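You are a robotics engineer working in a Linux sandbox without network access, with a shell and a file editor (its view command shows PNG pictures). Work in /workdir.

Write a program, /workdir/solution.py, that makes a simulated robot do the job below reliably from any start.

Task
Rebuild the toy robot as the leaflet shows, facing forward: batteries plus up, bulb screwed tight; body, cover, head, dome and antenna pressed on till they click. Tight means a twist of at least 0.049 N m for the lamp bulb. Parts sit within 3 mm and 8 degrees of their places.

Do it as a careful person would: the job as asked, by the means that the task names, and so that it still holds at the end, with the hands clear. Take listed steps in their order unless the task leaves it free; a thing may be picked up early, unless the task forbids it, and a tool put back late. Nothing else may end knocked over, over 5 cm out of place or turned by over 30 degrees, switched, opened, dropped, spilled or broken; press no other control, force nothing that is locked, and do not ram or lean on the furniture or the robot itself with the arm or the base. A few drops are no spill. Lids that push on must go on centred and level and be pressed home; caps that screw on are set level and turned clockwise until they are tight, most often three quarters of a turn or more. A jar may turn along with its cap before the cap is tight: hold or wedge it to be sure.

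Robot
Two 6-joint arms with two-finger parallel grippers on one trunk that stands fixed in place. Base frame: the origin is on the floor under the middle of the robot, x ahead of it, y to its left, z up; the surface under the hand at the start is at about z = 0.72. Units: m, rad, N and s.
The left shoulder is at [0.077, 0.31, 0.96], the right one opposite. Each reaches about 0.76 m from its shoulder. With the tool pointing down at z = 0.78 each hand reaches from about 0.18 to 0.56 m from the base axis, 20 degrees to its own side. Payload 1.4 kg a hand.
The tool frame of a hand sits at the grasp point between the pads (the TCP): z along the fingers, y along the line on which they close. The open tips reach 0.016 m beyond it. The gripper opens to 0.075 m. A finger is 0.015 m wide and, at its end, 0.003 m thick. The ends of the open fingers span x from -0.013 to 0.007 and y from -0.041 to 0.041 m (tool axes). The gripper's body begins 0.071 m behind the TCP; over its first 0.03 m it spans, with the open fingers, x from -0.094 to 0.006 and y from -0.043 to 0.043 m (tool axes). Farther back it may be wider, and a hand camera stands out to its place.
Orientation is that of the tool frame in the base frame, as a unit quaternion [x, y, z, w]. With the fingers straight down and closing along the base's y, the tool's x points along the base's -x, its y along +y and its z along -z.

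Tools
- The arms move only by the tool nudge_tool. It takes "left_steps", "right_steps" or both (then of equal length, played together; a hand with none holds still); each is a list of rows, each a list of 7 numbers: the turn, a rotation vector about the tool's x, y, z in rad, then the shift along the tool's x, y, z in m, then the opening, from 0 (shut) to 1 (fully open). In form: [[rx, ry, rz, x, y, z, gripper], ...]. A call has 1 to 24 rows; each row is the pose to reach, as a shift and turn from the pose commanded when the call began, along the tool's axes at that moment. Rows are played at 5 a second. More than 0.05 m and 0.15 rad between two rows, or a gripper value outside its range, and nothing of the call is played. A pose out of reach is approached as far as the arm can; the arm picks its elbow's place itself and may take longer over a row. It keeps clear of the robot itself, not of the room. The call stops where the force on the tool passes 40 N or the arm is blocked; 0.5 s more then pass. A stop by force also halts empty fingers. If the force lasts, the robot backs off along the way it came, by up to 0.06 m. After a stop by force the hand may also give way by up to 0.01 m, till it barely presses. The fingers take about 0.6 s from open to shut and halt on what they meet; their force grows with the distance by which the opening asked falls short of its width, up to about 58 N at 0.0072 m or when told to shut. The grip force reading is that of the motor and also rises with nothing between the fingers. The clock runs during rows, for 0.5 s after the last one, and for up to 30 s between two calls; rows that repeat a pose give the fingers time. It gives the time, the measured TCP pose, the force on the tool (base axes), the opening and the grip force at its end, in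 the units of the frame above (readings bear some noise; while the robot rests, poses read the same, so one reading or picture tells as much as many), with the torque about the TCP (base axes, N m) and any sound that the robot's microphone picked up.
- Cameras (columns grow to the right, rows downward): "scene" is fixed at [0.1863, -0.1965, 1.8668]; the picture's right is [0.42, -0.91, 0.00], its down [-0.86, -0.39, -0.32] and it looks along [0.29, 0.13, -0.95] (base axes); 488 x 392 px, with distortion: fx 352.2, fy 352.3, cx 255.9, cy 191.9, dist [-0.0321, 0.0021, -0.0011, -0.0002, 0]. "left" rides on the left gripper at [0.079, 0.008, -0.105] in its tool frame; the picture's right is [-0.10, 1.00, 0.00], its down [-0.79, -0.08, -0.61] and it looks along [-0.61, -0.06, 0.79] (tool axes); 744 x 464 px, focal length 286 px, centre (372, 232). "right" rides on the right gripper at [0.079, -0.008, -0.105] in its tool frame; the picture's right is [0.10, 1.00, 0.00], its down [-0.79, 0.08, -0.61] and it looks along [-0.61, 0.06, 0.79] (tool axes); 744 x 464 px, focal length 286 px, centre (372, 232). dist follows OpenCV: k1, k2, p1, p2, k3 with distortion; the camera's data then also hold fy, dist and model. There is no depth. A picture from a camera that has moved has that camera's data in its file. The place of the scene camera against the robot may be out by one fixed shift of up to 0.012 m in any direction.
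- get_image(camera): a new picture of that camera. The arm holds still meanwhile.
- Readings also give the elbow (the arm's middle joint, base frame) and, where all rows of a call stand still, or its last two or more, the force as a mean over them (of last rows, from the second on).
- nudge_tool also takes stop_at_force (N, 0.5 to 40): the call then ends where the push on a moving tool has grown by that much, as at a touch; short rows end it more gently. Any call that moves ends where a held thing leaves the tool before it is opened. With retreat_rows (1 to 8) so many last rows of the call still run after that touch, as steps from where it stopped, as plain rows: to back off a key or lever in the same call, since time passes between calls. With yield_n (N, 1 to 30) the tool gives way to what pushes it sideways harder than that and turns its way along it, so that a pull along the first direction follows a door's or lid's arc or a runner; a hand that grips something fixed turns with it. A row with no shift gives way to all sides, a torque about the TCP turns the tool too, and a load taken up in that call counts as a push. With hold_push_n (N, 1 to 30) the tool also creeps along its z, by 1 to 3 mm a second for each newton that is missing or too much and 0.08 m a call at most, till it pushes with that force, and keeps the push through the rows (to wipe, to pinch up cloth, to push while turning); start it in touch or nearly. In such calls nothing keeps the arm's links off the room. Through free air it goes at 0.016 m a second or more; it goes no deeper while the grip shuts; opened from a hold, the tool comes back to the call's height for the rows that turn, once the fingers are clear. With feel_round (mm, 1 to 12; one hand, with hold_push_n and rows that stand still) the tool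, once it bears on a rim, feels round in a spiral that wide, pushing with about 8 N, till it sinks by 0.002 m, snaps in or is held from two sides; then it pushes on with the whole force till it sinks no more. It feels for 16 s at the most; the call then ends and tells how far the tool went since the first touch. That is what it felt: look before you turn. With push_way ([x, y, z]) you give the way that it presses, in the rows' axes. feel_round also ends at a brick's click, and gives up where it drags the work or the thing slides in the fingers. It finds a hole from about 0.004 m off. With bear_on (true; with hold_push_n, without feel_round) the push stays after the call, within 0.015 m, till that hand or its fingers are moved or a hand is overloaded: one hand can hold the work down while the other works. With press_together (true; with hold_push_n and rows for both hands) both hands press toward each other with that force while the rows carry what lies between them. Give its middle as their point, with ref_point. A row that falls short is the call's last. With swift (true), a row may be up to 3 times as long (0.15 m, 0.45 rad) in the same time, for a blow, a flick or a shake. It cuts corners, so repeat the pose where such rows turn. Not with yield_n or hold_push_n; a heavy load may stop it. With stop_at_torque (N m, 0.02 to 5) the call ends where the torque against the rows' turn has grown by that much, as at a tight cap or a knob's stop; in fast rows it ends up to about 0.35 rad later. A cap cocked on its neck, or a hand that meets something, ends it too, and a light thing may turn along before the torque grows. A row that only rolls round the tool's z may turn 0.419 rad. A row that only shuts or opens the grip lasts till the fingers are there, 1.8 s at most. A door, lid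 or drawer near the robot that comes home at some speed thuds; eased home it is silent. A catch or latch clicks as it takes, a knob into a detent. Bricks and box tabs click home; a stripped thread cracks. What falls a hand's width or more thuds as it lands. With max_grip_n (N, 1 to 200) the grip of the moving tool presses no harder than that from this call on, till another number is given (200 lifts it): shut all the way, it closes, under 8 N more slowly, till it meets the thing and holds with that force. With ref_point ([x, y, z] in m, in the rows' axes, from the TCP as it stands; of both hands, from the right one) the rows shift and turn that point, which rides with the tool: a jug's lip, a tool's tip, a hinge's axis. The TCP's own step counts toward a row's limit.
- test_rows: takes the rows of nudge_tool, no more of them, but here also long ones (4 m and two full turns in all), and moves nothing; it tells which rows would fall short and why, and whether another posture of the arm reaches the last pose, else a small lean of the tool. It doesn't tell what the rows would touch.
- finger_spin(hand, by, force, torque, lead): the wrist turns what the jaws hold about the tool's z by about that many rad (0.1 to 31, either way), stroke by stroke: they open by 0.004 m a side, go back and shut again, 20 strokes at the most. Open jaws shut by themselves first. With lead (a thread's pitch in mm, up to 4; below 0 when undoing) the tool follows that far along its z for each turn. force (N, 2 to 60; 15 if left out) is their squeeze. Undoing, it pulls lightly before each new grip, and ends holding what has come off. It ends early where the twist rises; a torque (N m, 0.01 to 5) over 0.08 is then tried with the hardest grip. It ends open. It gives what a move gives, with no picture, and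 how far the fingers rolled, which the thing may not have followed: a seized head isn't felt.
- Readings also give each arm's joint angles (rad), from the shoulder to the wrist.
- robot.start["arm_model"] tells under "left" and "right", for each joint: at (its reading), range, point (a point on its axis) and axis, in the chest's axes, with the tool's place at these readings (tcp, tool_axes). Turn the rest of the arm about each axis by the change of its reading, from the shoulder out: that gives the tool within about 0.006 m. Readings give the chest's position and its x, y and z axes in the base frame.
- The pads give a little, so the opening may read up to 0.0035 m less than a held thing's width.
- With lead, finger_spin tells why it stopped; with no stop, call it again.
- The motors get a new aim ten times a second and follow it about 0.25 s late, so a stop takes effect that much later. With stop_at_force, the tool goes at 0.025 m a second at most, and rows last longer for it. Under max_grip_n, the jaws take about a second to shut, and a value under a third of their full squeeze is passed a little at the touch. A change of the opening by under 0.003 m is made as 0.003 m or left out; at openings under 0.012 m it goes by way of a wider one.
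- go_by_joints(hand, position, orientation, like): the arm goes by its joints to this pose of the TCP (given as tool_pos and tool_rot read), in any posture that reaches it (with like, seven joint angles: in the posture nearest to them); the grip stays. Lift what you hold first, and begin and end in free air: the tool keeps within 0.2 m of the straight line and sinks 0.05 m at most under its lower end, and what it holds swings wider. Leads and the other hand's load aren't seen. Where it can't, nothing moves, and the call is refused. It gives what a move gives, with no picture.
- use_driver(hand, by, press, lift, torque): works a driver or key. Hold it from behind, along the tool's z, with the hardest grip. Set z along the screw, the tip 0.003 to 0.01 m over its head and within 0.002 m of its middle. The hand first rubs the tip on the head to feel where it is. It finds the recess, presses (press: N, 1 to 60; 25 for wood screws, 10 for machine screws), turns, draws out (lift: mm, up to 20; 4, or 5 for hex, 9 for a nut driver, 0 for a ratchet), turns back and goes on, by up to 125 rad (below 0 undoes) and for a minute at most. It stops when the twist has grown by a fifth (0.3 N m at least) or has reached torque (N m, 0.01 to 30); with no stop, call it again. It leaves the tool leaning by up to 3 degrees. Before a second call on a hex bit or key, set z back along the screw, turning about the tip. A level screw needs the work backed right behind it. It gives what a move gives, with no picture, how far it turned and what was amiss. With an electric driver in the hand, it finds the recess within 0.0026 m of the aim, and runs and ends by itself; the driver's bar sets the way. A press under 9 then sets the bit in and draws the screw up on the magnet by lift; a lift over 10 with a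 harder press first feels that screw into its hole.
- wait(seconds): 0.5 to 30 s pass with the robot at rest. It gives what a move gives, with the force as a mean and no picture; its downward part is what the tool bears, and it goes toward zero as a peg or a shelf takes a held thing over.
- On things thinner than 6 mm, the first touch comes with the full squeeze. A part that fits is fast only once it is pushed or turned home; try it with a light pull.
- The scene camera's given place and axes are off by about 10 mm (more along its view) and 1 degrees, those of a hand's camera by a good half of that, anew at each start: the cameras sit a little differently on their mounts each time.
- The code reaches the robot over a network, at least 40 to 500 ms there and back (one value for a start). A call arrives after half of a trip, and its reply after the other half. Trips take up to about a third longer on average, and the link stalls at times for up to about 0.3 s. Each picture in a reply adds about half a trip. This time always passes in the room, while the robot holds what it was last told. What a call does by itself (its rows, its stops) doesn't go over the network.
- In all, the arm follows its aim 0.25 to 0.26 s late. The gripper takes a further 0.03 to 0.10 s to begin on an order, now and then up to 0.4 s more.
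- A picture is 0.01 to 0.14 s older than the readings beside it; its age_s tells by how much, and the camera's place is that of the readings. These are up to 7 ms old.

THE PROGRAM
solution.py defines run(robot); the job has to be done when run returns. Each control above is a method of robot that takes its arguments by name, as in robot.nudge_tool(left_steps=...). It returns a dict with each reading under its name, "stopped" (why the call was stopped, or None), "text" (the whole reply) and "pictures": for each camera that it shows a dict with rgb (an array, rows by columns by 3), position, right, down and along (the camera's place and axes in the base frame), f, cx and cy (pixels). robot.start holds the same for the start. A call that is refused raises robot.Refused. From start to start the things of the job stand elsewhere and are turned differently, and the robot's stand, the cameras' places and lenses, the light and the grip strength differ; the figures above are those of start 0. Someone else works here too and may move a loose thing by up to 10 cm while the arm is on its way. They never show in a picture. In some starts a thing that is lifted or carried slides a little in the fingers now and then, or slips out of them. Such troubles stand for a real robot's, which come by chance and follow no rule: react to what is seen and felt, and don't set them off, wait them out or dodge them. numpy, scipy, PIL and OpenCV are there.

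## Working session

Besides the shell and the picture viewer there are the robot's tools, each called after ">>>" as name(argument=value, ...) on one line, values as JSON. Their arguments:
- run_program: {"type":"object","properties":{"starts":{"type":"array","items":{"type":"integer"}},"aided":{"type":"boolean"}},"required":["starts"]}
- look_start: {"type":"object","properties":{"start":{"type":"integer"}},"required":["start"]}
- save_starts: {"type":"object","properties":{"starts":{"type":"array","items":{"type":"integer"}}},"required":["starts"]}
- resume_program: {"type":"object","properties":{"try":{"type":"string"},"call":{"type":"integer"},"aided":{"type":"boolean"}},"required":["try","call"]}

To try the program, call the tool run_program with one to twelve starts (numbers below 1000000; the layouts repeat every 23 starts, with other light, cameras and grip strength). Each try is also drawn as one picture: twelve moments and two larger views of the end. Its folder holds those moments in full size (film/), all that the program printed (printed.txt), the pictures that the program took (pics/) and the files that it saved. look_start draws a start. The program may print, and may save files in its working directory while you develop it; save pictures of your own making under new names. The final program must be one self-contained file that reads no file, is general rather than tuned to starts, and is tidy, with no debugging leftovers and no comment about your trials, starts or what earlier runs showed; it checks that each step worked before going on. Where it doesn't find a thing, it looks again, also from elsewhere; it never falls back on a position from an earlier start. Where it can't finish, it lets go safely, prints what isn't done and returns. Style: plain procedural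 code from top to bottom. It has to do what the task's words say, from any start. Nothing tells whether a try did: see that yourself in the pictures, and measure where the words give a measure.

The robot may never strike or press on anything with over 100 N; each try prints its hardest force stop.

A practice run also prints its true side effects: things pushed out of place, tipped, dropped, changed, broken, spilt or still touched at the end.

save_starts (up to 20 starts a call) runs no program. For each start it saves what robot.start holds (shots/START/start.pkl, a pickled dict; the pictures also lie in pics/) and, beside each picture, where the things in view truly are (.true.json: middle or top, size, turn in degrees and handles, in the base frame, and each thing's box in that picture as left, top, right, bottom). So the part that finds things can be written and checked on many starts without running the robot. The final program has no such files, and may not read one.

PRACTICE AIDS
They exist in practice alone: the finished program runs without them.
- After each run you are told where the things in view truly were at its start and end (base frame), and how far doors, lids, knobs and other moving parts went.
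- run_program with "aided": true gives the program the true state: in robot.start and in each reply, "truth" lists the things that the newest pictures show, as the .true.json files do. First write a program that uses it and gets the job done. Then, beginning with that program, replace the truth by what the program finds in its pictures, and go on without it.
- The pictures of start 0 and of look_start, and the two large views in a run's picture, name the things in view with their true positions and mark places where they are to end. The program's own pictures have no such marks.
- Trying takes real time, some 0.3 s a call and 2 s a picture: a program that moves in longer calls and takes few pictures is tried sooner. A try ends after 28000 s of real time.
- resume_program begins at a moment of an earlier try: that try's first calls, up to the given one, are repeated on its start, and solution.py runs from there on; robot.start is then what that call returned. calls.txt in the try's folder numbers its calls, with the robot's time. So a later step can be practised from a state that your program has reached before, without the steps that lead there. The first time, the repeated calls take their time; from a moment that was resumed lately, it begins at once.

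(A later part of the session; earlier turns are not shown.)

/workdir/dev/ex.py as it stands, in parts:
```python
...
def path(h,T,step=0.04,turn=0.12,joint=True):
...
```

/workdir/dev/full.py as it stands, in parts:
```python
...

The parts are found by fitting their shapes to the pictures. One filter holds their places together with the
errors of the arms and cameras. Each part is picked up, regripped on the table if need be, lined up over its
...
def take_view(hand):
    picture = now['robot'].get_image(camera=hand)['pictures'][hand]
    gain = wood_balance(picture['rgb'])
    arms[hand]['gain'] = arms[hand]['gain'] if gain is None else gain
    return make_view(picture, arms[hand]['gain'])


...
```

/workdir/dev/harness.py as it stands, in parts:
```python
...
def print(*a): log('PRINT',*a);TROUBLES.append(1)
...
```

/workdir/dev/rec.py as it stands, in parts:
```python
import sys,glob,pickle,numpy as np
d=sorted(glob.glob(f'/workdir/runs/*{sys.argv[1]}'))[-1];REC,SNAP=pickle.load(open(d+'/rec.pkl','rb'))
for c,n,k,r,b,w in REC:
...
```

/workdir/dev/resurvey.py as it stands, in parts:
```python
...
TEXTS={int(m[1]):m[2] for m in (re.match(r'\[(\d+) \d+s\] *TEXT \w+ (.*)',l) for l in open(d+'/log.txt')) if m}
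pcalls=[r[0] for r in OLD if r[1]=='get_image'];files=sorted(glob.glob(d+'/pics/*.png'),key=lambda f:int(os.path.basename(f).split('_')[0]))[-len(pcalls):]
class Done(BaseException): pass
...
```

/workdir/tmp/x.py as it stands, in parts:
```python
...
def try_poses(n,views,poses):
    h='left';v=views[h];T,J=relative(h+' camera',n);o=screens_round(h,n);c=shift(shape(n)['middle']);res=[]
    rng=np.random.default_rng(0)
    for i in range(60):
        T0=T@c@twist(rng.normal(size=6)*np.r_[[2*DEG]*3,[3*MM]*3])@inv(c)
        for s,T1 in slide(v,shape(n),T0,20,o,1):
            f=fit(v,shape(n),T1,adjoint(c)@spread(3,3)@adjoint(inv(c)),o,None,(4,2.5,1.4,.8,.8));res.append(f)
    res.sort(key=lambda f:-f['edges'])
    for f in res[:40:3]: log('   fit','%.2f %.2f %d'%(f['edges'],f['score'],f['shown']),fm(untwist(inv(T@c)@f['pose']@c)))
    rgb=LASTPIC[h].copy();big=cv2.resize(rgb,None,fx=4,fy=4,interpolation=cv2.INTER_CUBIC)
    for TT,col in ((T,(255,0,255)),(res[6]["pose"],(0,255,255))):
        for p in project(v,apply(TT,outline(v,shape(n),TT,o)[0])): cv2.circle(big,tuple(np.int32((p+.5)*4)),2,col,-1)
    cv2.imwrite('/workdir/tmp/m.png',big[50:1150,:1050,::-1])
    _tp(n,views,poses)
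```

>>> run_program(starts=[200,201,202,203,204,205,206,207,208,209,210,211])

```text
start 200: the program ran to its end; ended at 1754 s after 982 calls; force stops 0; side effects: none; picture: runs/030_start200/film.png
truly, at the start (base frame, m): track base middle [0.588, -0.073, 0.767], turned -4.0 degrees; robot leg middle [0.481, 0.186, 0.761], turned -174.0 degrees; battery middle [0.563, 0.25, 0.744], turned 50.0 degrees; battery middle [0.499, 0.263, 0.744], turned 111.0 degrees; dial panel middle [0.49, 0.088, 0.754], turned -90.0 degrees; robot arm middle [0.62, -0.215, 0.779], turned -90.0 degrees; robot arm middle [0.62, -0.32, 0.779], turned -90.0 degrees; robot body middle [0.569, 0.085, 0.762], turned -129.0 degrees; shoulder cover middle [0.552, -0.25, 0.751], turned -90.0 degrees; robot head middle [0.573, -0.41, 0.749], turned 103.0 degrees; lamp bulb middle [0.49, -0.397, 0.727], turned 72.0 degrees; lamp dome middle [0.367, -0.224, 0.739], turned 91.0 degrees; antenna middle [0.492, -0.474, 0.726], turned -122.0 degrees; foam block middle [0.555, -0.28, 0.762], turned -90.0 degrees; foam block middle [0.555, 0.14, 0.728], turned -90.0 degrees
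truly, at the end (base frame, m): track base middle [0.318, -0.04, 0.767], turned -91.0 degrees; robot leg middle [0.318, -0.02, 0.775], turned 89.0 degrees; robot leg middle [0.318, -0.06, 0.775], turned -91.0 degrees; dial panel middle [0.297, -0.039, 0.853], turned -91.0 degrees; robot arm middle [0.318, -0.101, 0.864], turned -90.0 degrees; robot arm middle [0.318, 0.021, 0.864], turned 90.0 degrees; robot body middle [0.317, -0.04, 0.838], turned -91.0 degrees; shoulder cover middle [0.317, -0.04, 0.885], turned -90.0 degrees; robot head middle [0.318, -0.04, 0.912], turned -93.0 degrees; lamp dome middle [0.318, -0.04, 0.95], turned 132.0 degrees; antenna middle [0.318, -0.04, 0.985], turned -70.0 degrees; foam block middle [0.555, -0.28, 0.762], turned -90.0 degrees; blue t-shirt middle [0.563, -0.671, 0.752], its own corners (two of the hem, then the upper outer ends) [[0.484, -0.675, 0.721], [0.556, -0.667, 0.721], [0.612, -0.769, 0.721], [0.508, -0.594, 0.721]], the middle of its top edge [0.647, -0.693, 0.725], 21% lying open; foam block middle [0.555, 0.14, 0.728], turned -90.0 degrees
The toy robot is built.

start 201: the program ran to its end; ended at 1680 s after 897 calls; force stops 0; side effects: none; picture: runs/030_start201/film.png
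truly, at the start (base frame, m): track base middle [0.645, -0.076, 0.767], turned 163.0 degrees; robot leg middle [0.698, 0.159, 0.733], turned -170.0 degrees; robot leg middle [0.545, 0.146, 0.761], turned 15.0 degrees; battery middle [0.52, 0.25, 0.744], turned 154.0 degrees; battery middle [0.482, 0.149, 0.748], turned -95.0 degrees; dial panel middle [0.475, 0.078, 0.754], turned -95.0 degrees; robot arm middle [0.614, -0.219, 0.779], turned -92.0 degrees; robot arm middle [0.611, -0.324, 0.779], turned -92.0 degrees; robot body middle [0.625, 0.073, 0.762], turned 9.0 degrees; shoulder cover middle [0.546, -0.251, 0.751], turned -92.0 degrees; robot head middle [0.54, -0.351, 0.757], turned -2.0 degrees; lamp bulb middle [0.482, -0.446, 0.727], turned -28.0 degrees; lamp dome middle [0.459, -0.196, 0.755], turned 161.0 degrees; antenna middle [0.454, -0.407, 0.726], turned -5.0 degrees; foam block middle [0.547, -0.281, 0.762], turned -92.0 degrees
truly, at the end (base frame, m): track base middle [0.331, -0.047, 0.767], turned -91.0 degrees; robot leg middle [0.331, -0.027, 0.775], turned 90.0 degrees; robot leg middle [0.331, -0.068, 0.775], turned 89.0 degrees; dial panel middle [0.31, -0.048, 0.853], turned -90.0 degrees; robot arm middle [0.331, 0.014, 0.864], turned 91.0 degrees; robot arm middle [0.332, -0.109, 0.864], turned -89.0 degrees; robot body middle [0.33, -0.047, 0.838], turned -90.0 degrees; shoulder cover middle [0.33, -0.047, 0.885], turned -89.0 degrees; robot head middle [0.331, -0.047, 0.912], turned -93.0 degrees; lamp dome middle [0.331, -0.047, 0.95], turned -47.0 degrees; foam block middle [0.548, -0.281, 0.762], turned -91.0 degrees; blue t-shirt middle [0.563, -0.671, 0.752], its own corners (two of the hem, then the upper outer ends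) [[0.484, -0.675, 0.721], [0.556, -0.667, 0.721], [0.612, -0.769, 0.721], [0.508, -0.594, 0.721]], the middle of its top edge [0.647, -0.693, 0.725], 21% lying open; foam block middle [0.545, 0.124, 0.728], turned -95.0 degrees
The toy robot is built.

start 202: the program ran to its end; ended at 1675 s after 909 calls; force stops 0; side effects: none; picture: runs/030_start202/film.png
truly, at the start (base frame, m): track base middle [0.663, -0.116, 0.767], turned -94.0 degrees; robot leg middle [0.579, 0.243, 0.733], turned -171.0 degrees; robot leg middle [0.562, 0.098, 0.761], turned 102.0 degrees; battery middle [0.556, 0.214, 0.744], turned -54.0 degrees; battery middle [0.502, 0.095, 0.748], turned -86.0 degrees; dial panel middle [0.507, 0.023, 0.754], turned -86.0 degrees; robot arm middle [0.62, -0.265, 0.779], turned -90.0 degrees; robot arm middle [0.62, -0.37, 0.779], turned -90.0 degrees; robot body middle [0.645, 0.026, 0.762], turned -132.0 degrees; shoulder cover middle [0.552, -0.3, 0.751], turned -90.0 degrees; robot head middle [0.574, -0.479, 0.741], turned -36.0 degrees; lamp bulb middle [0.473, -0.449, 0.727], turned 42.0 degrees; lamp dome middle [0.479, -0.298, 0.755], turned -129.0 degrees; antenna middle [0.459, -0.499, 0.726], turned 174.0 degrees; foam block middle [0.555, -0.33, 0.762], turned -90.0 degrees
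truly, at the end (base frame, m): track base middle [0.319, -0.036, 0.767], turned -90.0 degrees; robot leg middle [0.319, -0.016, 0.775], turned -90.0 degrees; robot leg middle [0.319, -0.056, 0.775], turned 91.0 degrees; robot arm middle [0.317, 0.026, 0.864], turned 92.0 degrees; robot arm middle [0.32, -0.097, 0.864], turned -88.0 degrees; robot body middle [0.318, -0.036, 0.838], turned -89.0 degrees; shoulder cover middle [0.318, -0.036, 0.885], turned -88.0 degrees; robot head middle [0.319, -0.036, 0.912], turned -92.0 degrees; lamp dome middle [0.319, -0.036, 0.95], turned 4.0 degrees; antenna middle [0.319, -0.036, 0.985], turned -120.0 degrees; foam block middle [0.555, -0.331, 0.762], turned -90.0 degrees
Trouble: the fingers did not get round the panel.
Trouble: the panel sits another way in the jaws.
The toy robot is built.

start 203: the program ran to its end; ended at 2646 s after 1189 calls; force stops 0; side effects: none; picture: runs/030_start203/film.png
truly, at the start (base frame, m): track base middle [0.602, -0.072, 0.767], turned -39.0 degrees; robot leg middle [0.623, 0.174, 0.761], turned -162.0 degrees; robot leg middle [0.576, 0.278, 0.745], turned -115.0 degrees; battery middle [0.49, 0.21, 0.748], turned -90.0 degrees; battery middle [0.49, 0.16, 0.748], turned -90.0 degrees; dial panel middle [0.49, 0.088, 0.754], turned -90.0 degrees; robot arm middle [0.62, -0.215, 0.779], turned -90.0 degrees; robot arm middle [0.62, -0.32, 0.779], turned -90.0 degrees; robot body middle [0.584, 0.082, 0.762], turned -20.0 degrees; shoulder cover middle [0.552, -0.25, 0.751], turned -90.0 degrees; robot head middle [0.566, -0.413, 0.741], turned -151.0 degrees; lamp bulb middle [0.478, -0.394, 0.727], turned 3.0 degrees; lamp dome middle [0.473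, -0.24, 0.755], turned -30.0 degrees; antenna middle [0.445, -0.349, 0.726], turned 158.0 degrees; foam block middle [0.555, -0.28, 0.762], turned -90.0 degrees; foam block middle [0.555, 0.14, 0.728], turned -90.0 degrees
truly, at the end (base frame, m): track base middle [0.374, -0.113, 0.767], turned -90.0 degrees; robot leg middle [0.374, -0.093, 0.775], turned -92.0 degrees; robot leg middle [0.374, -0.133, 0.775], turned -91.0 degrees; dial panel middle [0.353, -0.113, 0.853], turned -90.0 degrees; robot arm middle [0.373, -0.052, 0.864], turned 91.0 degrees; robot arm middle [0.375, -0.175, 0.864], turned -89.0 degrees; robot body middle [0.374, -0.113, 0.838], turned -90.0 degrees; shoulder cover middle [0.374, -0.113, 0.885], turned -89.0 degrees; robot head middle [0.374, -0.113, 0.912], turned -93.0 degrees; lamp bulb middle [0.374, -0.113, 0.937], turned 127.0 degrees; lamp dome middle [0.374, -0.113, 0.95], turned -50.0 degrees; antenna middle [0.374, -0.113, 0.985], turned -27.0 degrees; foam block middle [0.249, -0.393, 0.762], turned 0.0 degrees; foam block middle [0.555, 0.14, 0.728], turned -90.0 degrees; blue t-shirt middle [0.563, -0.671, 0.752], its own corners (two of the hem, then the upper outer ends) [[0.484, -0.675, 0.721], [0.556, -0.667, 0.721], [0.612, -0.769, 0.721], [0.508, -0.594, 0.721]], the middle of its top edge [0.647, -0.693, 0.725], 21% lying open
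Trouble: the arm is not in its seat.
Trouble: no arm is to be seen.
Trouble: the arm is jammed in its foam.
Trouble: the toy is not where it was.
The toy robot is built.

start 204: the program ran to its end; ended at 1699 s after 905 calls; force stops 0; side effects: none; picture: runs/030_start204/film.png
truly, at the start (base frame, m): track base middle [0.609, -0.073, 0.767], turned -64.0 degrees; robot leg middle [0.577, 0.284, 0.745], turned -87.0 degrees; robot leg middle [0.472, 0.29, 0.733], turned 18.0 degrees; battery middle [0.49, 0.21, 0.748], turned -90.0 degrees; battery middle [0.49, 0.16, 0.748], turned -90.0 degrees; dial panel middle [0.49, 0.088, 0.754], turned -90.0 degrees; robot arm middle [0.62, -0.215, 0.779], turned -90.0 degrees; robot arm middle [0.62, -0.32, 0.779], turned -90.0 degrees; robot body middle [0.667, 0.084, 0.759], turned -68.0 degrees; shoulder cover middle [0.552, -0.25, 0.751], turned -90.0 degrees; robot head middle [0.52, -0.414, 0.741], turned -85.0 degrees; lamp bulb middle [0.487, -0.305, 0.742], turned -90.0 degrees; lamp dome middle [0.47, -0.074, 0.74], turned -130.0 degrees; antenna middle [0.447, -0.332, 0.726], turned 81.0 degrees; foam block middle [0.555, -0.28, 0.762], turned -90.0 degrees
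truly, at the end (base frame, m): track base middle [0.327, -0.041, 0.767], turned -91.0 degrees; robot leg middle [0.327, -0.021, 0.775], turned -91.0 degrees; robot leg middle [0.327, -0.061, 0.775], turned -91.0 degrees; dial panel middle [0.306, -0.04, 0.853], turned -91.0 degrees; robot arm middle [0.325, -0.102, 0.864], turned -91.0 degrees; robot arm middle [0.328, 0.021, 0.864], turned 89.0 degrees; robot body middle [0.326, -0.041, 0.838], turned -91.0 degrees; shoulder cover middle [0.326, -0.041, 0.885], turned -91.0 degrees; robot head middle [0.327, -0.041, 0.912], turned -93.0 degrees; lamp dome middle [0.327, -0.041, 0.95], turned -25.0 degrees; foam block middle [0.555, -0.28, 0.762], turned -90.0 degrees; foam block middle [0.555, 0.14, 0.728], turned -90.0 degrees; blue t-shirt middle [0.563, -0.671, 0.752], its own corners (two of the hem, then the upper outer ends) [[0.484, -0.675, 0.721], [0.556, -0.667, 0.721], [0.612, -0.769, 0.721], [0.508, -0.594, 0.721]], the middle of its top edge [0.647, -0.693, 0.725], 21% lying open
Trouble: the right arm has no clear way.
The toy robot is built.

start 205: the program ran to its end; ended at 2585 s after 1260 calls; force stops 0; side effects: none; picture: runs/030_start205/film.png
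truly, at the start (base frame, m): track base middle [0.551, -0.028, 0.767], turned 3.0 degrees; robot leg middle [0.566, 0.353, 0.745], turned -47.0 degrees; robot leg middle [0.571, 0.207, 0.761], turned 178.0 degrees; battery middle [0.488, 0.248, 0.748], turned -96.0 degrees; battery middle [0.52, 0.308, 0.744], turned -105.0 degrees; dial panel middle [0.475, 0.126, 0.754], turned -96.0 degrees; robot arm middle [0.62, -0.165, 0.779], turned -90.0 degrees; robot arm middle [0.62, -0.27, 0.779], turned -90.0 degrees; robot body middle [0.539, 0.126, 0.762], turned -114.0 degrees; shoulder cover middle [0.552, -0.2, 0.751], turned -90.0 degrees; robot head middle [0.647, -0.361, 0.749], turned 36.0 degrees; lamp bulb middle [0.483, -0.347, 0.727], turned 32.0 degrees; lamp dome middle [0.37, -0.192, 0.739], turned 115.0 degrees; antenna middle [0.668, -0.275, 0.726], turned 94.0 degrees; foam block middle [0.545, 0.171, 0.728], turned -96.0 degrees; red price sign middle [0.29, -0.75, 0.737], turned -90.0 degrees
truly, at the end (base frame, m): track base middle [0.319, -0.035, 0.767], turned -92.0 degrees; robot leg middle [0.318, -0.055, 0.775], turned 88.0 degrees; robot leg middle [0.32, -0.015, 0.775], turned -92.0 degrees; robot arm middle [0.317, -0.097, 0.864], turned -91.0 degrees; robot arm middle [0.32, 0.026, 0.864], turned 89.0 degrees; robot body middle [0.318, -0.035, 0.838], turned -91.0 degrees; shoulder cover middle [0.318, -0.035, 0.885], turned -91.0 degrees; robot head middle [0.319, -0.035, 0.912], turned -95.0 degrees; lamp dome middle [0.319, -0.035, 0.95], turned 25.0 degrees; antenna middle [0.319, -0.035, 0.985], turned -114.0 degrees; foam block middle [0.529, -0.254, 0.762], turned -90.0 degrees; blue t-shirt middle [0.563, -0.621, 0.752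], its own corners (two of the hem, then the upper outer ends) [[0.484, -0.625, 0.721], [0.556, -0.617, 0.721], [0.612, -0.719, 0.721], [0.508, -0.544, 0.721]], the middle of its top edge [0.647, -0.643, 0.725], 21% lying open; foam block middle [0.545, 0.171, 0.728], turned -96.0 degrees; red price sign middle [0.29, -0.75, 0.737], turned -90.0 degrees; green size sign middle [0.37, -0.75, 0.737], turned -90.0 degrees
Trouble: the fingers did not get round the leg.
Trouble: the leg has moved.
Trouble: the right arm has no clear way.
Trouble: the antenna cannot be gripped as it lies.
Trouble: the antenna cannot be gripped as it lies.
Trouble: the antenna cannot be gripped as it lies.
Trouble: the antenna cannot be gripped as it lies.
Trouble: the antenna cannot be gripped as it lies.
Trouble: the antenna cannot be gripped as it lies.
Trouble: the antenna cannot be gripped as it lies.
Trouble: the antenna cannot be gripped as it lies.
The toy robot is built.

start 206: the program ran to its end; ended at 1682 s after 925 calls; force stops 0; side effects: none; picture: runs/030_start206/film.png
truly, at the start (base frame, m): track base middle [0.599, -0.082, 0.767], turned 159.0 degrees; robot leg middle [0.546, 0.125, 0.761], turned -33.0 degrees; robot leg middle [0.575, 0.276, 0.745], turned 102.0 degrees; battery middle [0.499, 0.203, 0.748], turned -94.0 degrees; battery middle [0.521, 0.249, 0.744], turned 116.0 degrees; dial panel middle [0.49, 0.081, 0.754], turned -94.0 degrees; robot arm middle [0.62, -0.215, 0.779], turned -90.0 degrees; robot arm middle [0.62, -0.32, 0.779], turned -90.0 degrees; robot body middle [0.643, 0.073, 0.762], turned 66.0 degrees; shoulder cover middle [0.552, -0.25, 0.751], turned -90.0 degrees; robot head middle [0.516,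 -0.376, 0.757], turned 15.0 degrees; lamp dome middle [0.412, -0.094, 0.739], turned -129.0 degrees; antenna middle [0.543, -0.469, 0.726], turned -71.0 degrees; red price sign middle [0.29, -0.8, 0.737], turned -90.0 degrees; green size sign middle [0.37, -0.8, 0.737], turned -90.0 degrees; blue t-shirt middle [0.563, -0.671, 0.752], its own corners (two of the hem, then the upper outer ends) [[0.484, -0.675, 0.721], [0.556, -0.667, 0.721], [0.612, -0.769, 0.721], [0.508, -0.594, 0.721]], the middle of its top edge [0.647, -0.693, 0.725], 21% lying open
truly, at the end (base frame, m): track base middle [0.318, -0.036, 0.767], turned -90.0 degrees; robot leg middle [0.318, -0.056, 0.775], turned 90.0 degrees; robot leg middle [0.318, -0.016, 0.775], turned 90.0 degrees; dial panel middle [0.297, -0.035, 0.853], turned -90.0 degrees; robot arm middle [0.319, 0.026, 0.864], turned 90.0 degrees; robot arm middle [0.318, -0.097, 0.864], turned -90.0 degrees; robot body middle [0.318, -0.036, 0.838], turned -90.0 degrees; shoulder cover middle [0.318, -0.036, 0.885], turned -90.0 degrees; robot head middle [0.318, -0.036, 0.912], turned -92.0 degrees; lamp dome middle [0.318, -0.036, 0.95], turned -71.0 degrees; antenna middle [0.318, -0.036, 0.985], turned -64.0 degrees; foam block middle [0.527, -0.249, 0.762], turned -89.0 degrees; blue t-shirt middle [0.563, -0.671, 0.752], its own corners (two of the hem, then the upper outer ends) [[0.484, -0.675, 0.721], [0.556, -0.667, 0.721], [0.612, -0.769, 0.721], [0.508, -0.594, 0.721]], the middle of its top edge [0.647, -0.693, 0.725], 21% lying open
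The toy robot is built.

start 207: the program ran to its end; ended at 1658 s after 908 calls; force stops 0; side effects: none; picture: runs/030_start207/film.png
truly, at the start (base frame, m): track base middle [0.627, -0.037, 0.767], turned -81.0 degrees; robot leg middle [0.532, 0.169, 0.761], turned -13.0 degrees; robot leg middle [0.51, 0.219, 0.761], turned 64.0 degrees; battery middle [0.491, 0.327, 0.744], turned -100.0 degrees; battery middle [0.572, 0.328, 0.744], turned -39.0 degrees; dial panel middle [0.49, 0.138, 0.754], turned -90.0 degrees; robot arm middle [0.62, -0.165, 0.779], turned -90.0 degrees; robot arm middle [0.62, -0.27, 0.779], turned -90.0 degrees; robot body middle [0.671, 0.119, 0.758], turned 119.0 degrees; shoulder cover middle [0.552, -0.2, 0.751], turned -90.0 degrees; robot head middle [0.55, -0.3, 0.757], turned 0.0 degrees; lamp bulb middle [0.486, -0.34, 0.727], turned -1.0 degrees; lamp dome middle [0.487, -0.18, 0.755], turned -90.0 degrees; antenna middle [0.502, -0.397, 0.726], turned -25.0 degrees; red price sign middle [0.29, -0.75, 0.737], turned -90.0 degrees; green size sign middle [0.37, -0.75, 0.737], turned -90.0 degrees
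truly, at the end (base frame, m): track base middle [0.322, -0.039, 0.767], turned -89.0 degrees; robot leg middle [0.322, -0.02, 0.775], turned 91.0 degrees; robot leg middle [0.322, -0.06, 0.775], turned 91.0 degrees; dial panel middle [0.301, -0.039, 0.853], turned -89.0 degrees; robot arm middle [0.321, 0.022, 0.864], turned 91.0 degrees; robot arm middle [0.323, -0.101, 0.864], turned -89.0 degrees; robot body middle [0.322, -0.039, 0.838], turned -89.0 degrees; shoulder cover middle [0.322, -0.039, 0.885], turned -89.0 degrees; robot head middle [0.322, -0.039, 0.912], turned -93.0 degrees; lamp bulb middle [0.322, -0.039, 0.937], turned -118.0 degrees; lamp dome middle [0.322, -0.039, 0.95], turned -126.0 degrees; antenna middle [0.322, -0.039, 0.985], turned -93.0 degrees; foam block middle [0.555, -0.23, 0.762], turned -90.0 degrees; blue t-shirt middle [0.563, -0.621, 0.752], its own corners (two of the hem, then the upper outer ends) [[0.484, -0.625, 0.721], [0.556, -0.617, 0.721], [0.612, -0.719, 0.721], [0.508, -0.544, 0.721]], the middle of its top edge [0.647, -0.643, 0.725], 21% lying open; foam block middle [0.555, 0.19, 0.728], turned -90.0 degrees; red price sign middle [0.29, -0.75, 0.737], turned -90.0 degrees
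The toy robot is built.

start 208: the program ran to its end; ended at 1897 s after 1044 calls; force stops 0; side effects: none; picture: runs/030_start208/film.png
truly, at the start (base frame, m): track base middle [0.556, -0.174, 0.767], turned -77.0 degrees; robot leg middle [0.662, 0.185, 0.733], turned 2.0 degrees; robot leg middle [0.536, 0.103, 0.761], turned 175.0 degrees; battery middle [0.49, 0.11, 0.748], turned -90.0 degrees; battery middle [0.513, 0.17, 0.744], turned 71.0 degrees; dial panel middle [0.49, -0.012, 0.754], turned -90.0 degrees; robot arm middle [0.62, -0.315, 0.779], turned -90.0 degrees; robot arm middle [0.62, -0.42, 0.779], turned -90.0 degrees; robot body middle [0.586, -0.025, 0.762], turned -103.0 degrees; shoulder cover middle [0.552, -0.35, 0.751], turned -90.0 degrees; robot head middle [0.691, -0.497, 0.742], turned -92.0 degrees; lamp bulb middle [0.514, -0.55, 0.727], turned 37.0 degrees; lamp dome middle [0.368, -0.298, 0.739], turned 109.0 degrees; antenna middle [0.454, -0.474, 0.726], turned -180.0 degrees; foam block middle [0.555, -0.38, 0.762], turned -90.0 degrees
truly, at the end (base frame, m): 
Trouble: the fingers did not get round the panel.
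Trouble: the head is not in its seat.
The toy robot is built.

start 209: the program ran to its end; ended at 1823 s after 924 calls; force stops 0; side effects: none; picture: runs/030_start209/film.png
truly, at the start (base frame, m): track base middle [0.535, -0.078, 0.767], turned 58.0 degrees; robot leg middle [0.552, 0.124, 0.761], turned -117.0 degrees; robot leg middle [0.547, 0.262, 0.745], turned -66.0 degrees; battery middle [0.49, 0.21, 0.748], turned -90.0 degrees; battery middle [0.49, 0.16, 0.748], turned -90.0 degrees; dial panel middle [0.49, 0.088, 0.754], turned -90.0 degrees; robot arm middle [0.62, -0.215, 0.779], turned -90.0 degrees; robot arm middle [0.62, -0.32, 0.779], turned -90.0 degrees; robot body middle [0.605, 0.045, 0.762], turned 175.0 degrees; shoulder cover middle [0.552, -0.25, 0.751], turned -90.0 degrees; robot head middle [0.557, -0.398, 0.752], turned 96.0 degrees; lamp bulb middle [0.487, -0.44, 0.727], turned -143.0 degrees; lamp dome middle [0.481, -0.2, 0.755], turned -80.0 degrees; antenna middle [0.466, -0.399, 0.726], turned 19.0 degrees; red price sign middle [0.29, -0.8, 0.737], turned -90.0 degrees; green size sign middle [0.37, -0.8, 0.737], turned -90.0 degrees
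truly, at the end (base frame, m): track base middle [0.324, -0.036, 0.767], turned -89.0 degrees; robot leg middle [0.324, -0.016, 0.775], turned 91.0 degrees; robot leg middle [0.324, -0.056, 0.775], turned -89.0 degrees; dial panel middle [0.304, -0.037, 0.853], turned -89.0 degrees; robot arm middle [0.326, -0.097, 0.864], turned -88.0 degrees; robot arm middle [0.322, 0.025, 0.864], turned 92.0 degrees; robot body middle [0.323, -0.036, 0.838], turned -89.0 degrees; shoulder cover middle [0.323, -0.036, 0.885], turned -88.0 degrees; robot head middle [0.324, -0.036, 0.912], turned -92.0 degrees; lamp dome middle [0.324, -0.036, 0.95], turned 87.0 degrees; antenna middle [0.324, -0.036, 0.985], turned -99.0 degrees; foam block middle [0.555, -0.28, 0.762], turned -90.0 degrees; foam block middle [0.555, 0.14, 0.728], turned -90.0 degrees; blue t-shirt middle [0.563, -0.671, 0.752], its own corners (two of the hem, then the upper outer ends) [[0.484, -0.675, 0.721], [0.556, -0.667, 0.721], [0.612, -0.769, 0.721], [0.508, -0.594, 0.721]], the middle of its top edge [0.647, -0.693, 0.725], 21% lying open
The toy robot is built.

start 210: the program ran to its end; ended at 1737 s after 948 calls; force stops 0; side effects: none; picture: runs/030_start210/film.png
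truly, at the start (base frame, m): track base middle [0.625, -0.073, 0.767], turned 99.0 degrees; robot leg middle [0.598, 0.309, 0.745], turned 58.0 degrees; robot leg middle [0.49, 0.214, 0.761], turned 83.0 degrees; battery middle [0.527, 0.232, 0.744], turned -172.0 degrees; battery middle [0.487, 0.142, 0.748], turned -91.0 degrees; dial panel middle [0.486, 0.07, 0.754], turned -91.0 degrees; robot arm middle [0.62, -0.215, 0.779], turned -90.0 degrees; robot arm middle [0.62, -0.32, 0.779], turned -90.0 degrees; robot body middle [0.625, 0.062, 0.762], turned 173.0 degrees; shoulder cover middle [0.552, -0.25, 0.751], turned -90.0 degrees; robot head middle [0.578, -0.417, 0.741], turned -132.0 degrees; lamp bulb middle [0.466, -0.406, 0.727], turned 38.0 degrees; lamp dome middle [0.38, -0.178, 0.739], turned -8.0 degrees; antenna middle [0.46, -0.443, 0.726], turned -139.0 degrees; foam block middle [0.555, -0.28, 0.762], turned -90.0 degrees
truly, at the end (base frame, m): track base middle [0.323, -0.035, 0.767], turned -89.0 degrees; robot leg middle [0.323, -0.015, 0.775], turned 91.0 degrees; robot leg middle [0.324, -0.055, 0.775], turned 92.0 degrees; dial panel middle [0.302, -0.036, 0.853], turned -89.0 degrees; robot arm middle [0.321, 0.027, 0.864], turned 92.0 degrees; robot arm middle [0.325, -0.096, 0.864], turned -88.0 degrees; robot body middle [0.323, -0.035, 0.838], turned -89.0 degrees; shoulder cover middle [0.323, -0.035, 0.885], turned -88.0 degrees; robot head middle [0.323, -0.035, 0.912], turned -92.0 degrees; lamp bulb middle [0.323, -0.035, 0.937], turned -73.0 degrees; lamp dome middle [0.323, -0.035, 0.95], turned 150.0 degrees; antenna middle [0.323, -0.035, 0.985], turned -120.0 degrees; foam block middle [0.555, -0.28, 0.762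], turned -90.0 degrees; blue t-shirt middle [0.563, -0.671, 0.752], its own corners (two of the hem, then the upper outer ends) [[0.484, -0.675, 0.721], [0.556, -0.667, 0.721], [0.612, -0.769, 0.721], [0.508, -0.594, 0.721]], the middle of its top edge [0.647, -0.693, 0.725], 21% lying open
The toy robot is built.

start 211: the program ran to its end; ended at 2054 s after 954 calls; force stops 0; side effects: none; picture: runs/030_start211/film.png
truly, at the start (base frame, m): track base middle [0.639, -0.194, 0.767], turned 95.0 degrees; robot leg middle [0.648, 0.198, 0.745], turned -58.0 degrees; robot leg middle [0.486, 0.096, 0.761], turned -121.0 degrees; battery middle [0.543, 0.172, 0.744], turned 136.0 degrees; battery middle [0.493, 0.149, 0.744], turned 45.0 degrees; dial panel middle [0.472, -0.019, 0.754], turned -94.0 degrees; robot arm middle [0.62, -0.315, 0.779], turned -90.0 degrees; robot arm middle [0.62, -0.42, 0.779], turned -90.0 degrees; robot body middle [0.624, -0.022, 0.762], turned 70.0 degrees; shoulder cover middle [0.552, -0.35, 0.751], turned -90.0 degrees; robot head middle [0.537, -0.532, 0.741], turned -92.0 degrees; lamp bulb middle [0.484, -0.528, 0.727], turned 120.0 degrees; lamp dome middle [0.487, -0.33, 0.755], turned -90.0 degrees; antenna middle [0.447, -0.405, 0.726], turned 77.0 degrees; foam block middle [0.555, -0.38, 0.762], turned -90.0 degrees; foam block middle [0.54, 0.028, 0.728], turned -94.0 degrees
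truly, at the end (base frame, m): track base middle [0.324, -0.046, 0.767], turned -91.0 degrees; robot leg middle [0.324, -0.027, 0.775], turned -90.0 degrees; robot leg middle [0.323, -0.067, 0.775], turned -91.0 degrees; robot arm middle [0.324, 0.015, 0.864], turned 90.0 degrees; robot arm middle [0.323, -0.108, 0.864], turned -90.0 degrees; robot body middle [0.323, -0.046, 0.838], turned -90.0 degrees; shoulder cover middle [0.323, -0.046, 0.885], turned -90.0 degrees; robot head middle [0.324, -0.046, 0.912], turned -94.0 degrees; lamp dome middle [0.324, -0.046, 0.95], turned -121.0 degrees; antenna middle [0.324, -0.046, 0.985], turned -90.0 degrees; foam block middle [0.555, -0.381, 0.762], turned -90.0 degrees
The toy robot is built.
```

View /workdir/runs/030_start203/film.png

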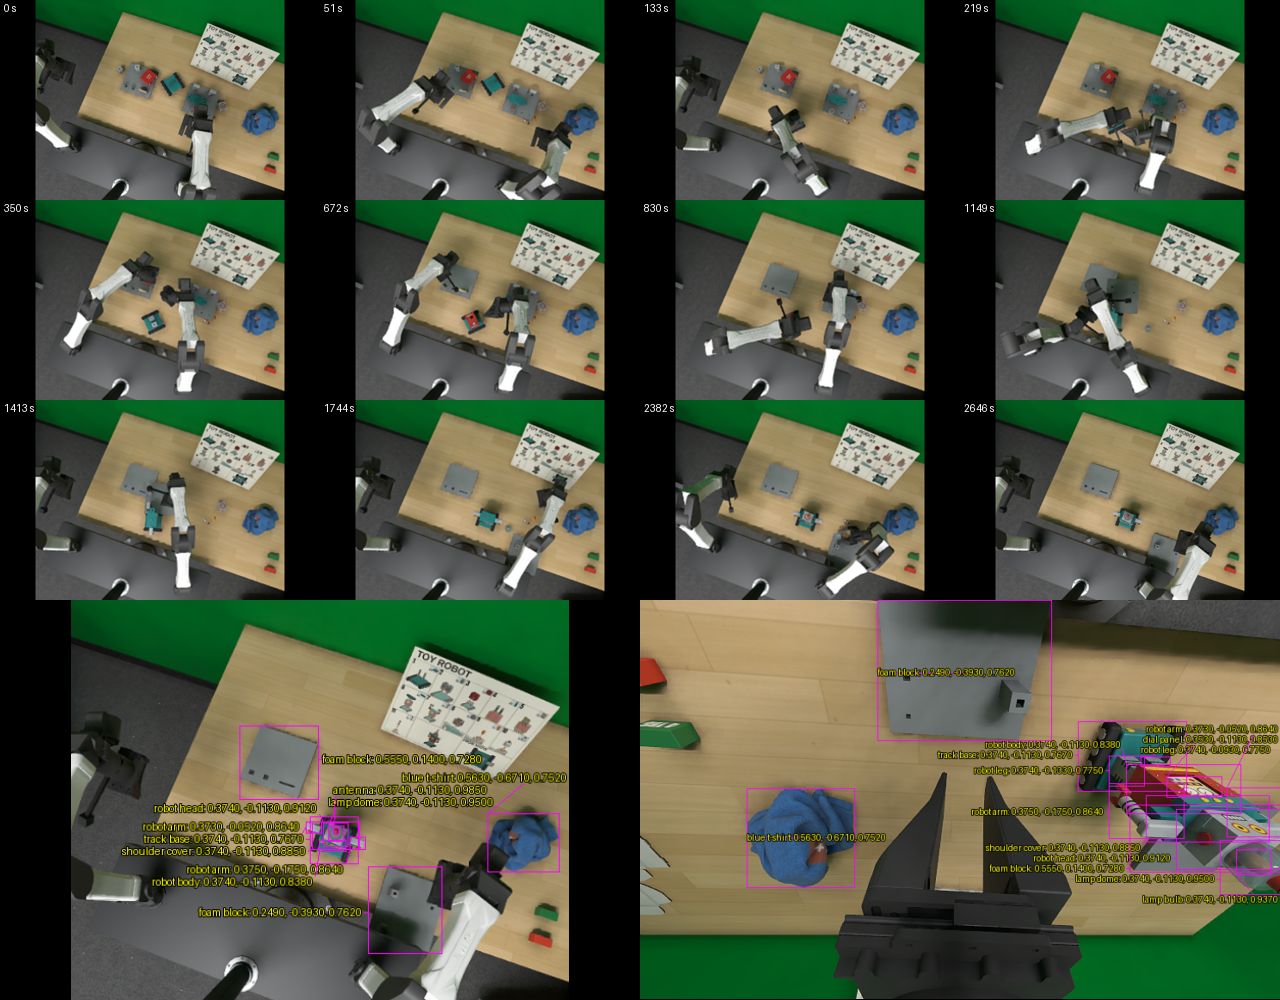

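View /workdir/runs/030_start208/film.png

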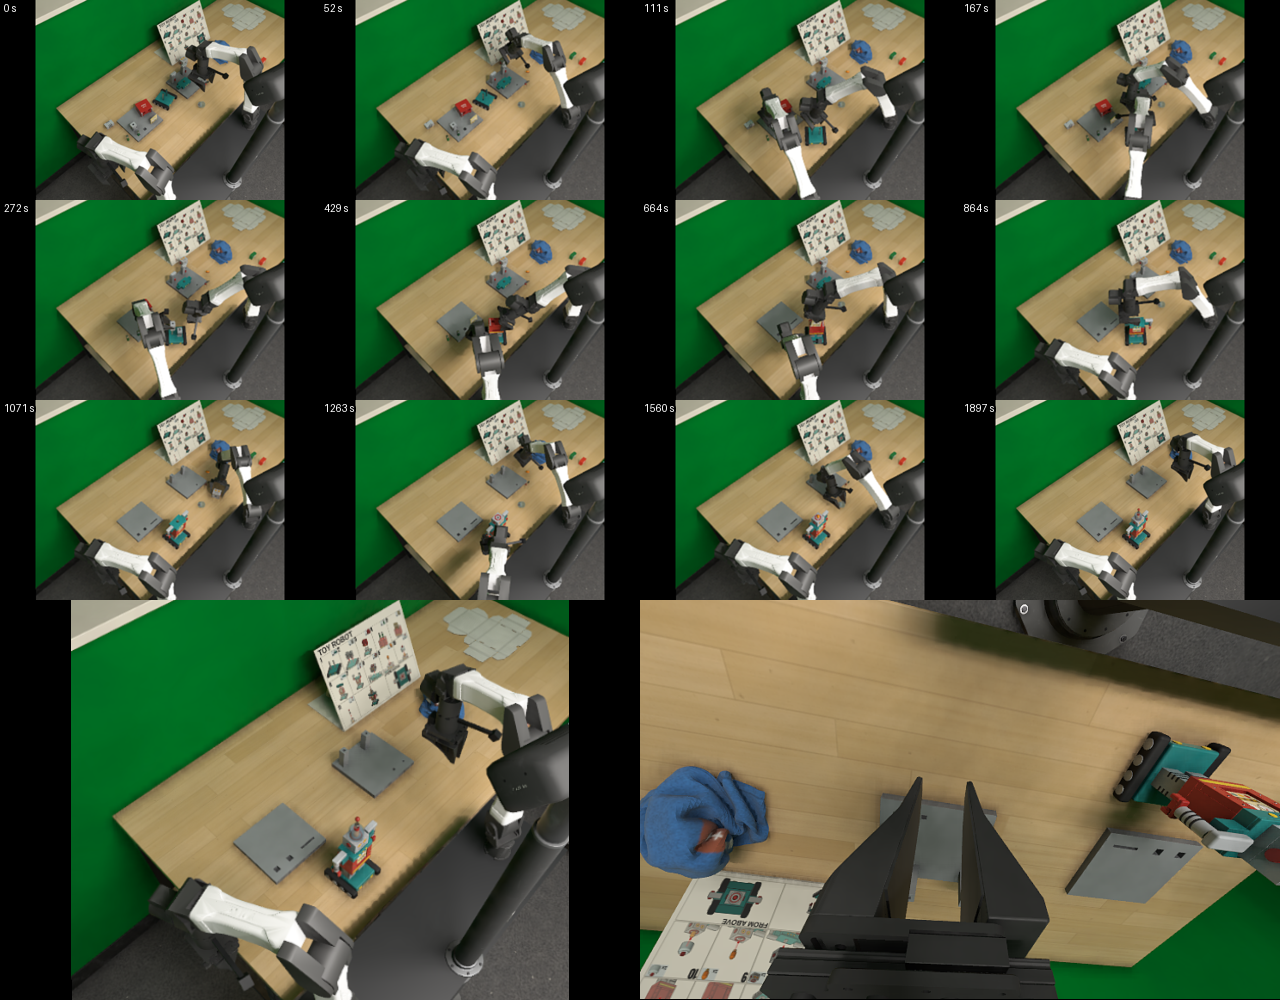

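```bash
cd /workdir; ls runs/030_start208/film runs/030_start208/pics | head -30; ls runs/030_start203/pics | wc -l; cat runs/030_start203/printed.txt; tail -3 runs/030_start203/calls.txt; cat runs/030_start203/pics/$(ls runs/030_start203/pics | grep json | tail -1)
```

```text
runs/030_start208/film:
00_0s.png
01_52s.png
02_111s.png
03_167s.png
04_272s.png
05_429s.png
06_664s.png
07_864s.png
08_1071s.png
09_1263s.png
10_1560s.png
11_1897s.png

runs/030_start208/pics:
000_left.json
000_left.png
000_right.json
000_right.png
000_scene.json
000_scene.png
004_left.json
004_left.png
006_left.json
006_left.png
012_right.json
012_right.png
014_right.json
014_right.png
019_left.json
658
Trouble: the arm is not in its seat.
Trouble: no arm is to be seen.
Trouble: the arm is jammed in its foam.
Trouble: the toy is not where it was.
The toy robot is built.
1187 2640.7 s nudge_tool
1188 2641.1 s test_rows
1189 2645.7 s nudge_tool
{"position": [0.3065, -0.1488, 1.0632], "right": [-0.4816, 0.8757, 0.0339], "down": [0.7018, 0.3621, 0.6135], "along": [0.5249, 0.3193, -0.789], "f": 286.3, "cx": 372.0, "cy": 232.0, "age_s": 0.107}
```

```bash
cd /workdir; cat > dev/seq.py <<'E'
import sys,glob,cv2,numpy as np,os
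# usage: seq.py RUN t0 t1 [n] [cols] : montage of the program's pictures between two sim times
d=sorted(glob.glob(f'/workdir/runs/*{sys.argv[1]}'))[-1];t0,t1=float(sys.argv[2]),float(sys.argv[3]);n=int(sys.argv[4]) if len(sys.argv)>4 else 12;cols=int(sys.argv[5]) if len(sys.argv)>5 else 4
calls=[l.split() for l in open(d+'/calls.txt')];g=[(int(c[0]),float(c[1])) for c in calls if c[3]=='get_image']
files=sorted(glob.glob(d+'/pics/*.png'),key=lambda f:int(os.path.basename(f).split('_')[0]))[-len(g):]
s=[(c,t,f) for (c,t),f in zip(g,files) if t0<=t<=t1];print(len(s),'pictures')
if len(s)>n: s=[s[i] for i in np.linspace(0,len(s)-1,n).astype(int)]
w=1600//cols;ims=[]
for c,t,f in s:
    im=cv2.resize(cv2.imread(f),(w,w*464//744),interpolation=cv2.INTER_AREA);cv2.putText(im,f'{c} {t:.0f}s {os.path.basename(f)[-9:-4]}',(4,16),0,.55,(0,255,255),2);ims.append(im)
while len(ims)%cols: ims.append(ims[0]*0)
cv2.imwrite('/workdir/tmp/m.png',np.vstack([np.hstack(ims[i:i+cols]) for i in range(0,len(ims),cols)]))
E
python dev/seq.py 030_start203 790 1100 24
```

```text
38 pictures
```

View /workdir/tmp/m.png

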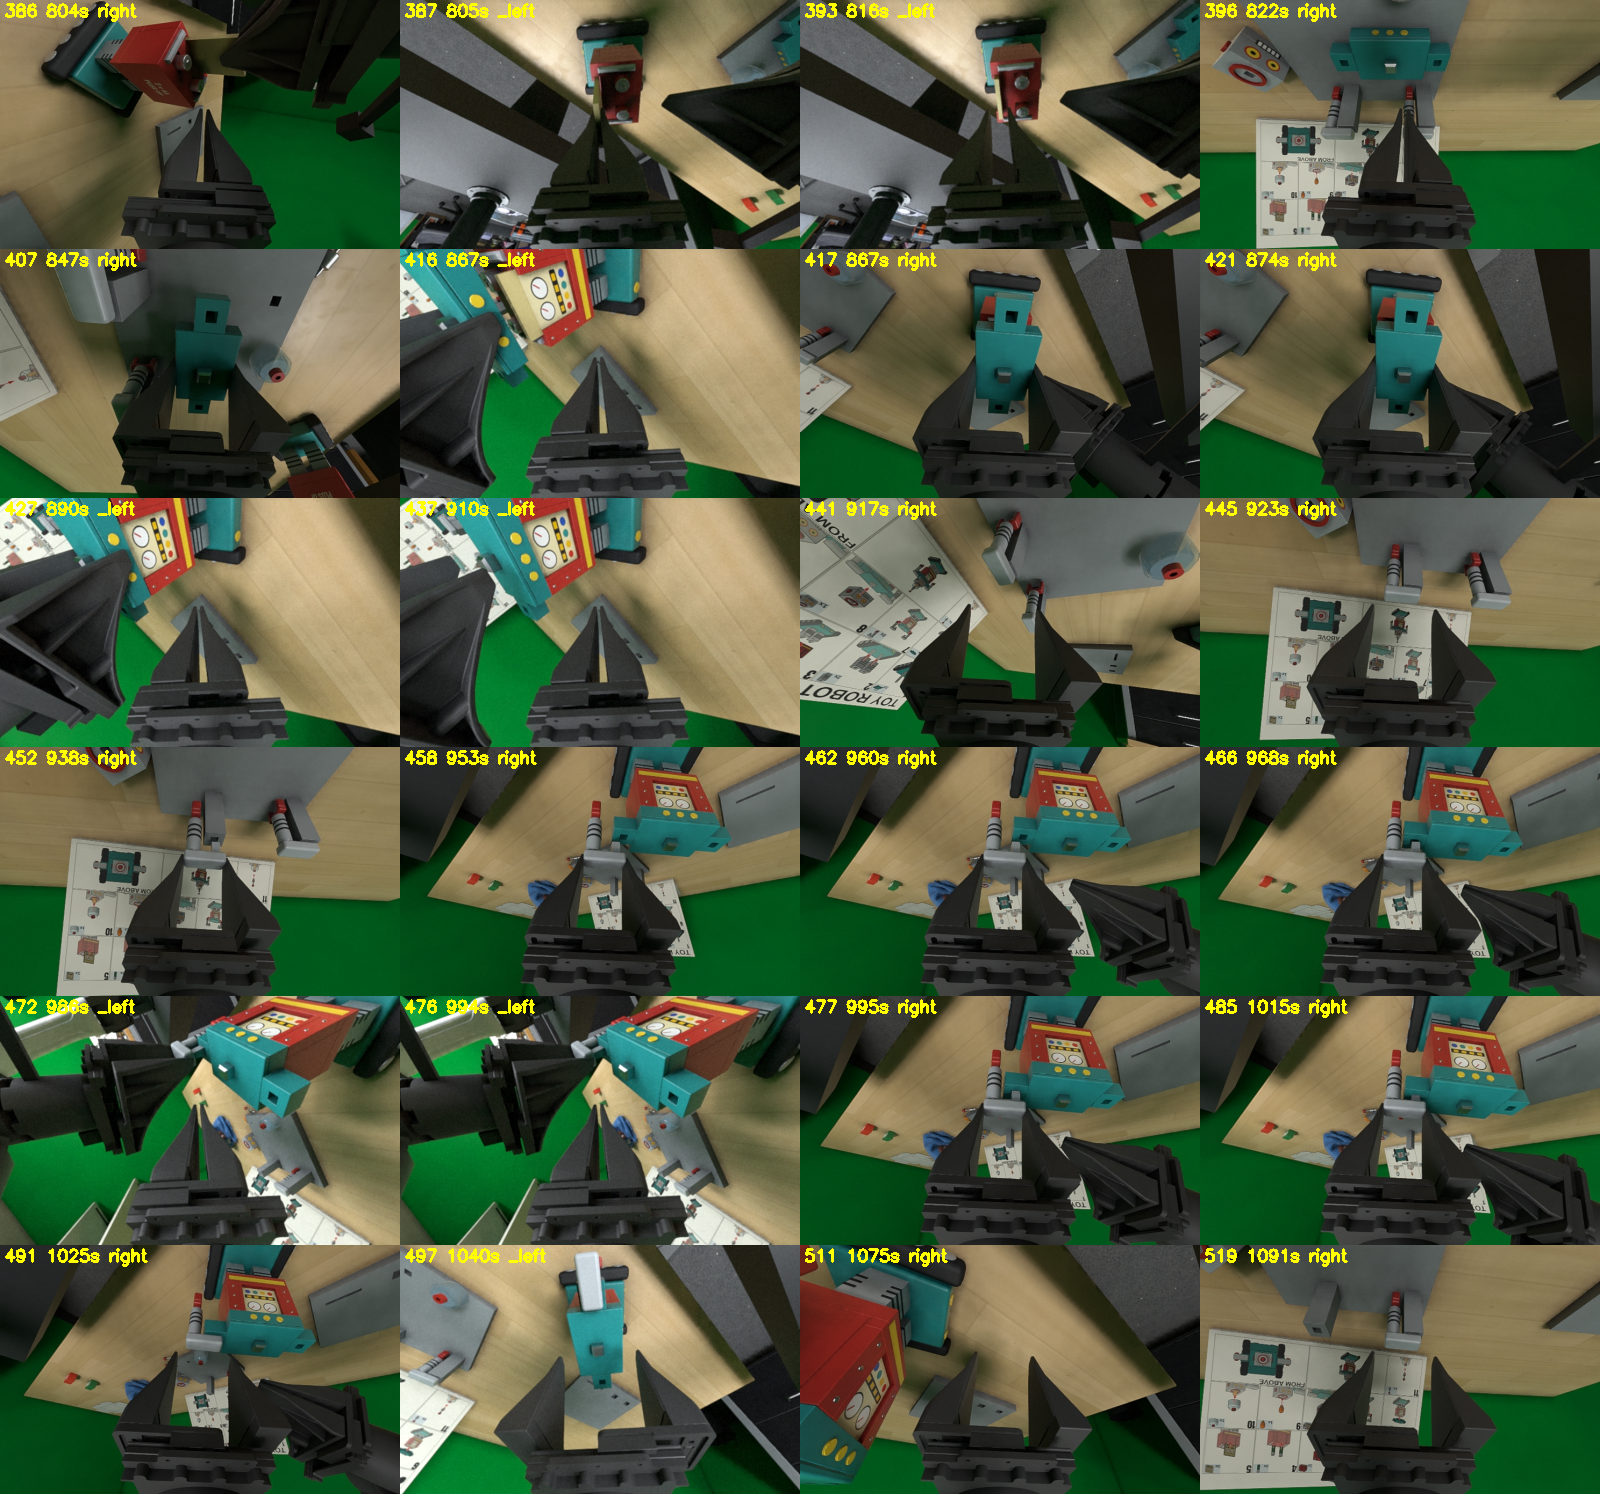

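```bash
cd /workdir; python dev/seq.py 030_start203 1085 1300 16; sed -n '519,545p' runs/030_start203/calls.txt | tr '\n' ';'
```

```text
25 pictures
519 1090.9 s get_image;520 1093.9 s nudge_tool;521 1096.5 s nudge_tool;522 1099.0 s nudge_tool;523 1101.6 s nudge_tool;524 1107.6 s nudge_tool;525 1110.8 s nudge_tool;526 1113.3 s nudge_tool;527 1113.8 s get_image;528 1114.5 s get_image;529 1115.3 s test_rows;530 1121.1 s nudge_tool;531 1122.6 s nudge_tool;532 1123.0 s get_image;533 1127.7 s nudge_tool;534 1128.5 s test_rows;535 1134.3 s nudge_tool;536 1136.0 s nudge_tool;537 1136.4 s get_image;538 1137.1 s get_image;539 1141.3 s nudge_tool;540 1143.8 s nudge_tool;541 1146.3 s nudge_tool;542 1148.8 s nudge_tool;543 1149.3 s get_image;544 1150.0 s get_image;545 1154.0 s nudge_tool;
```

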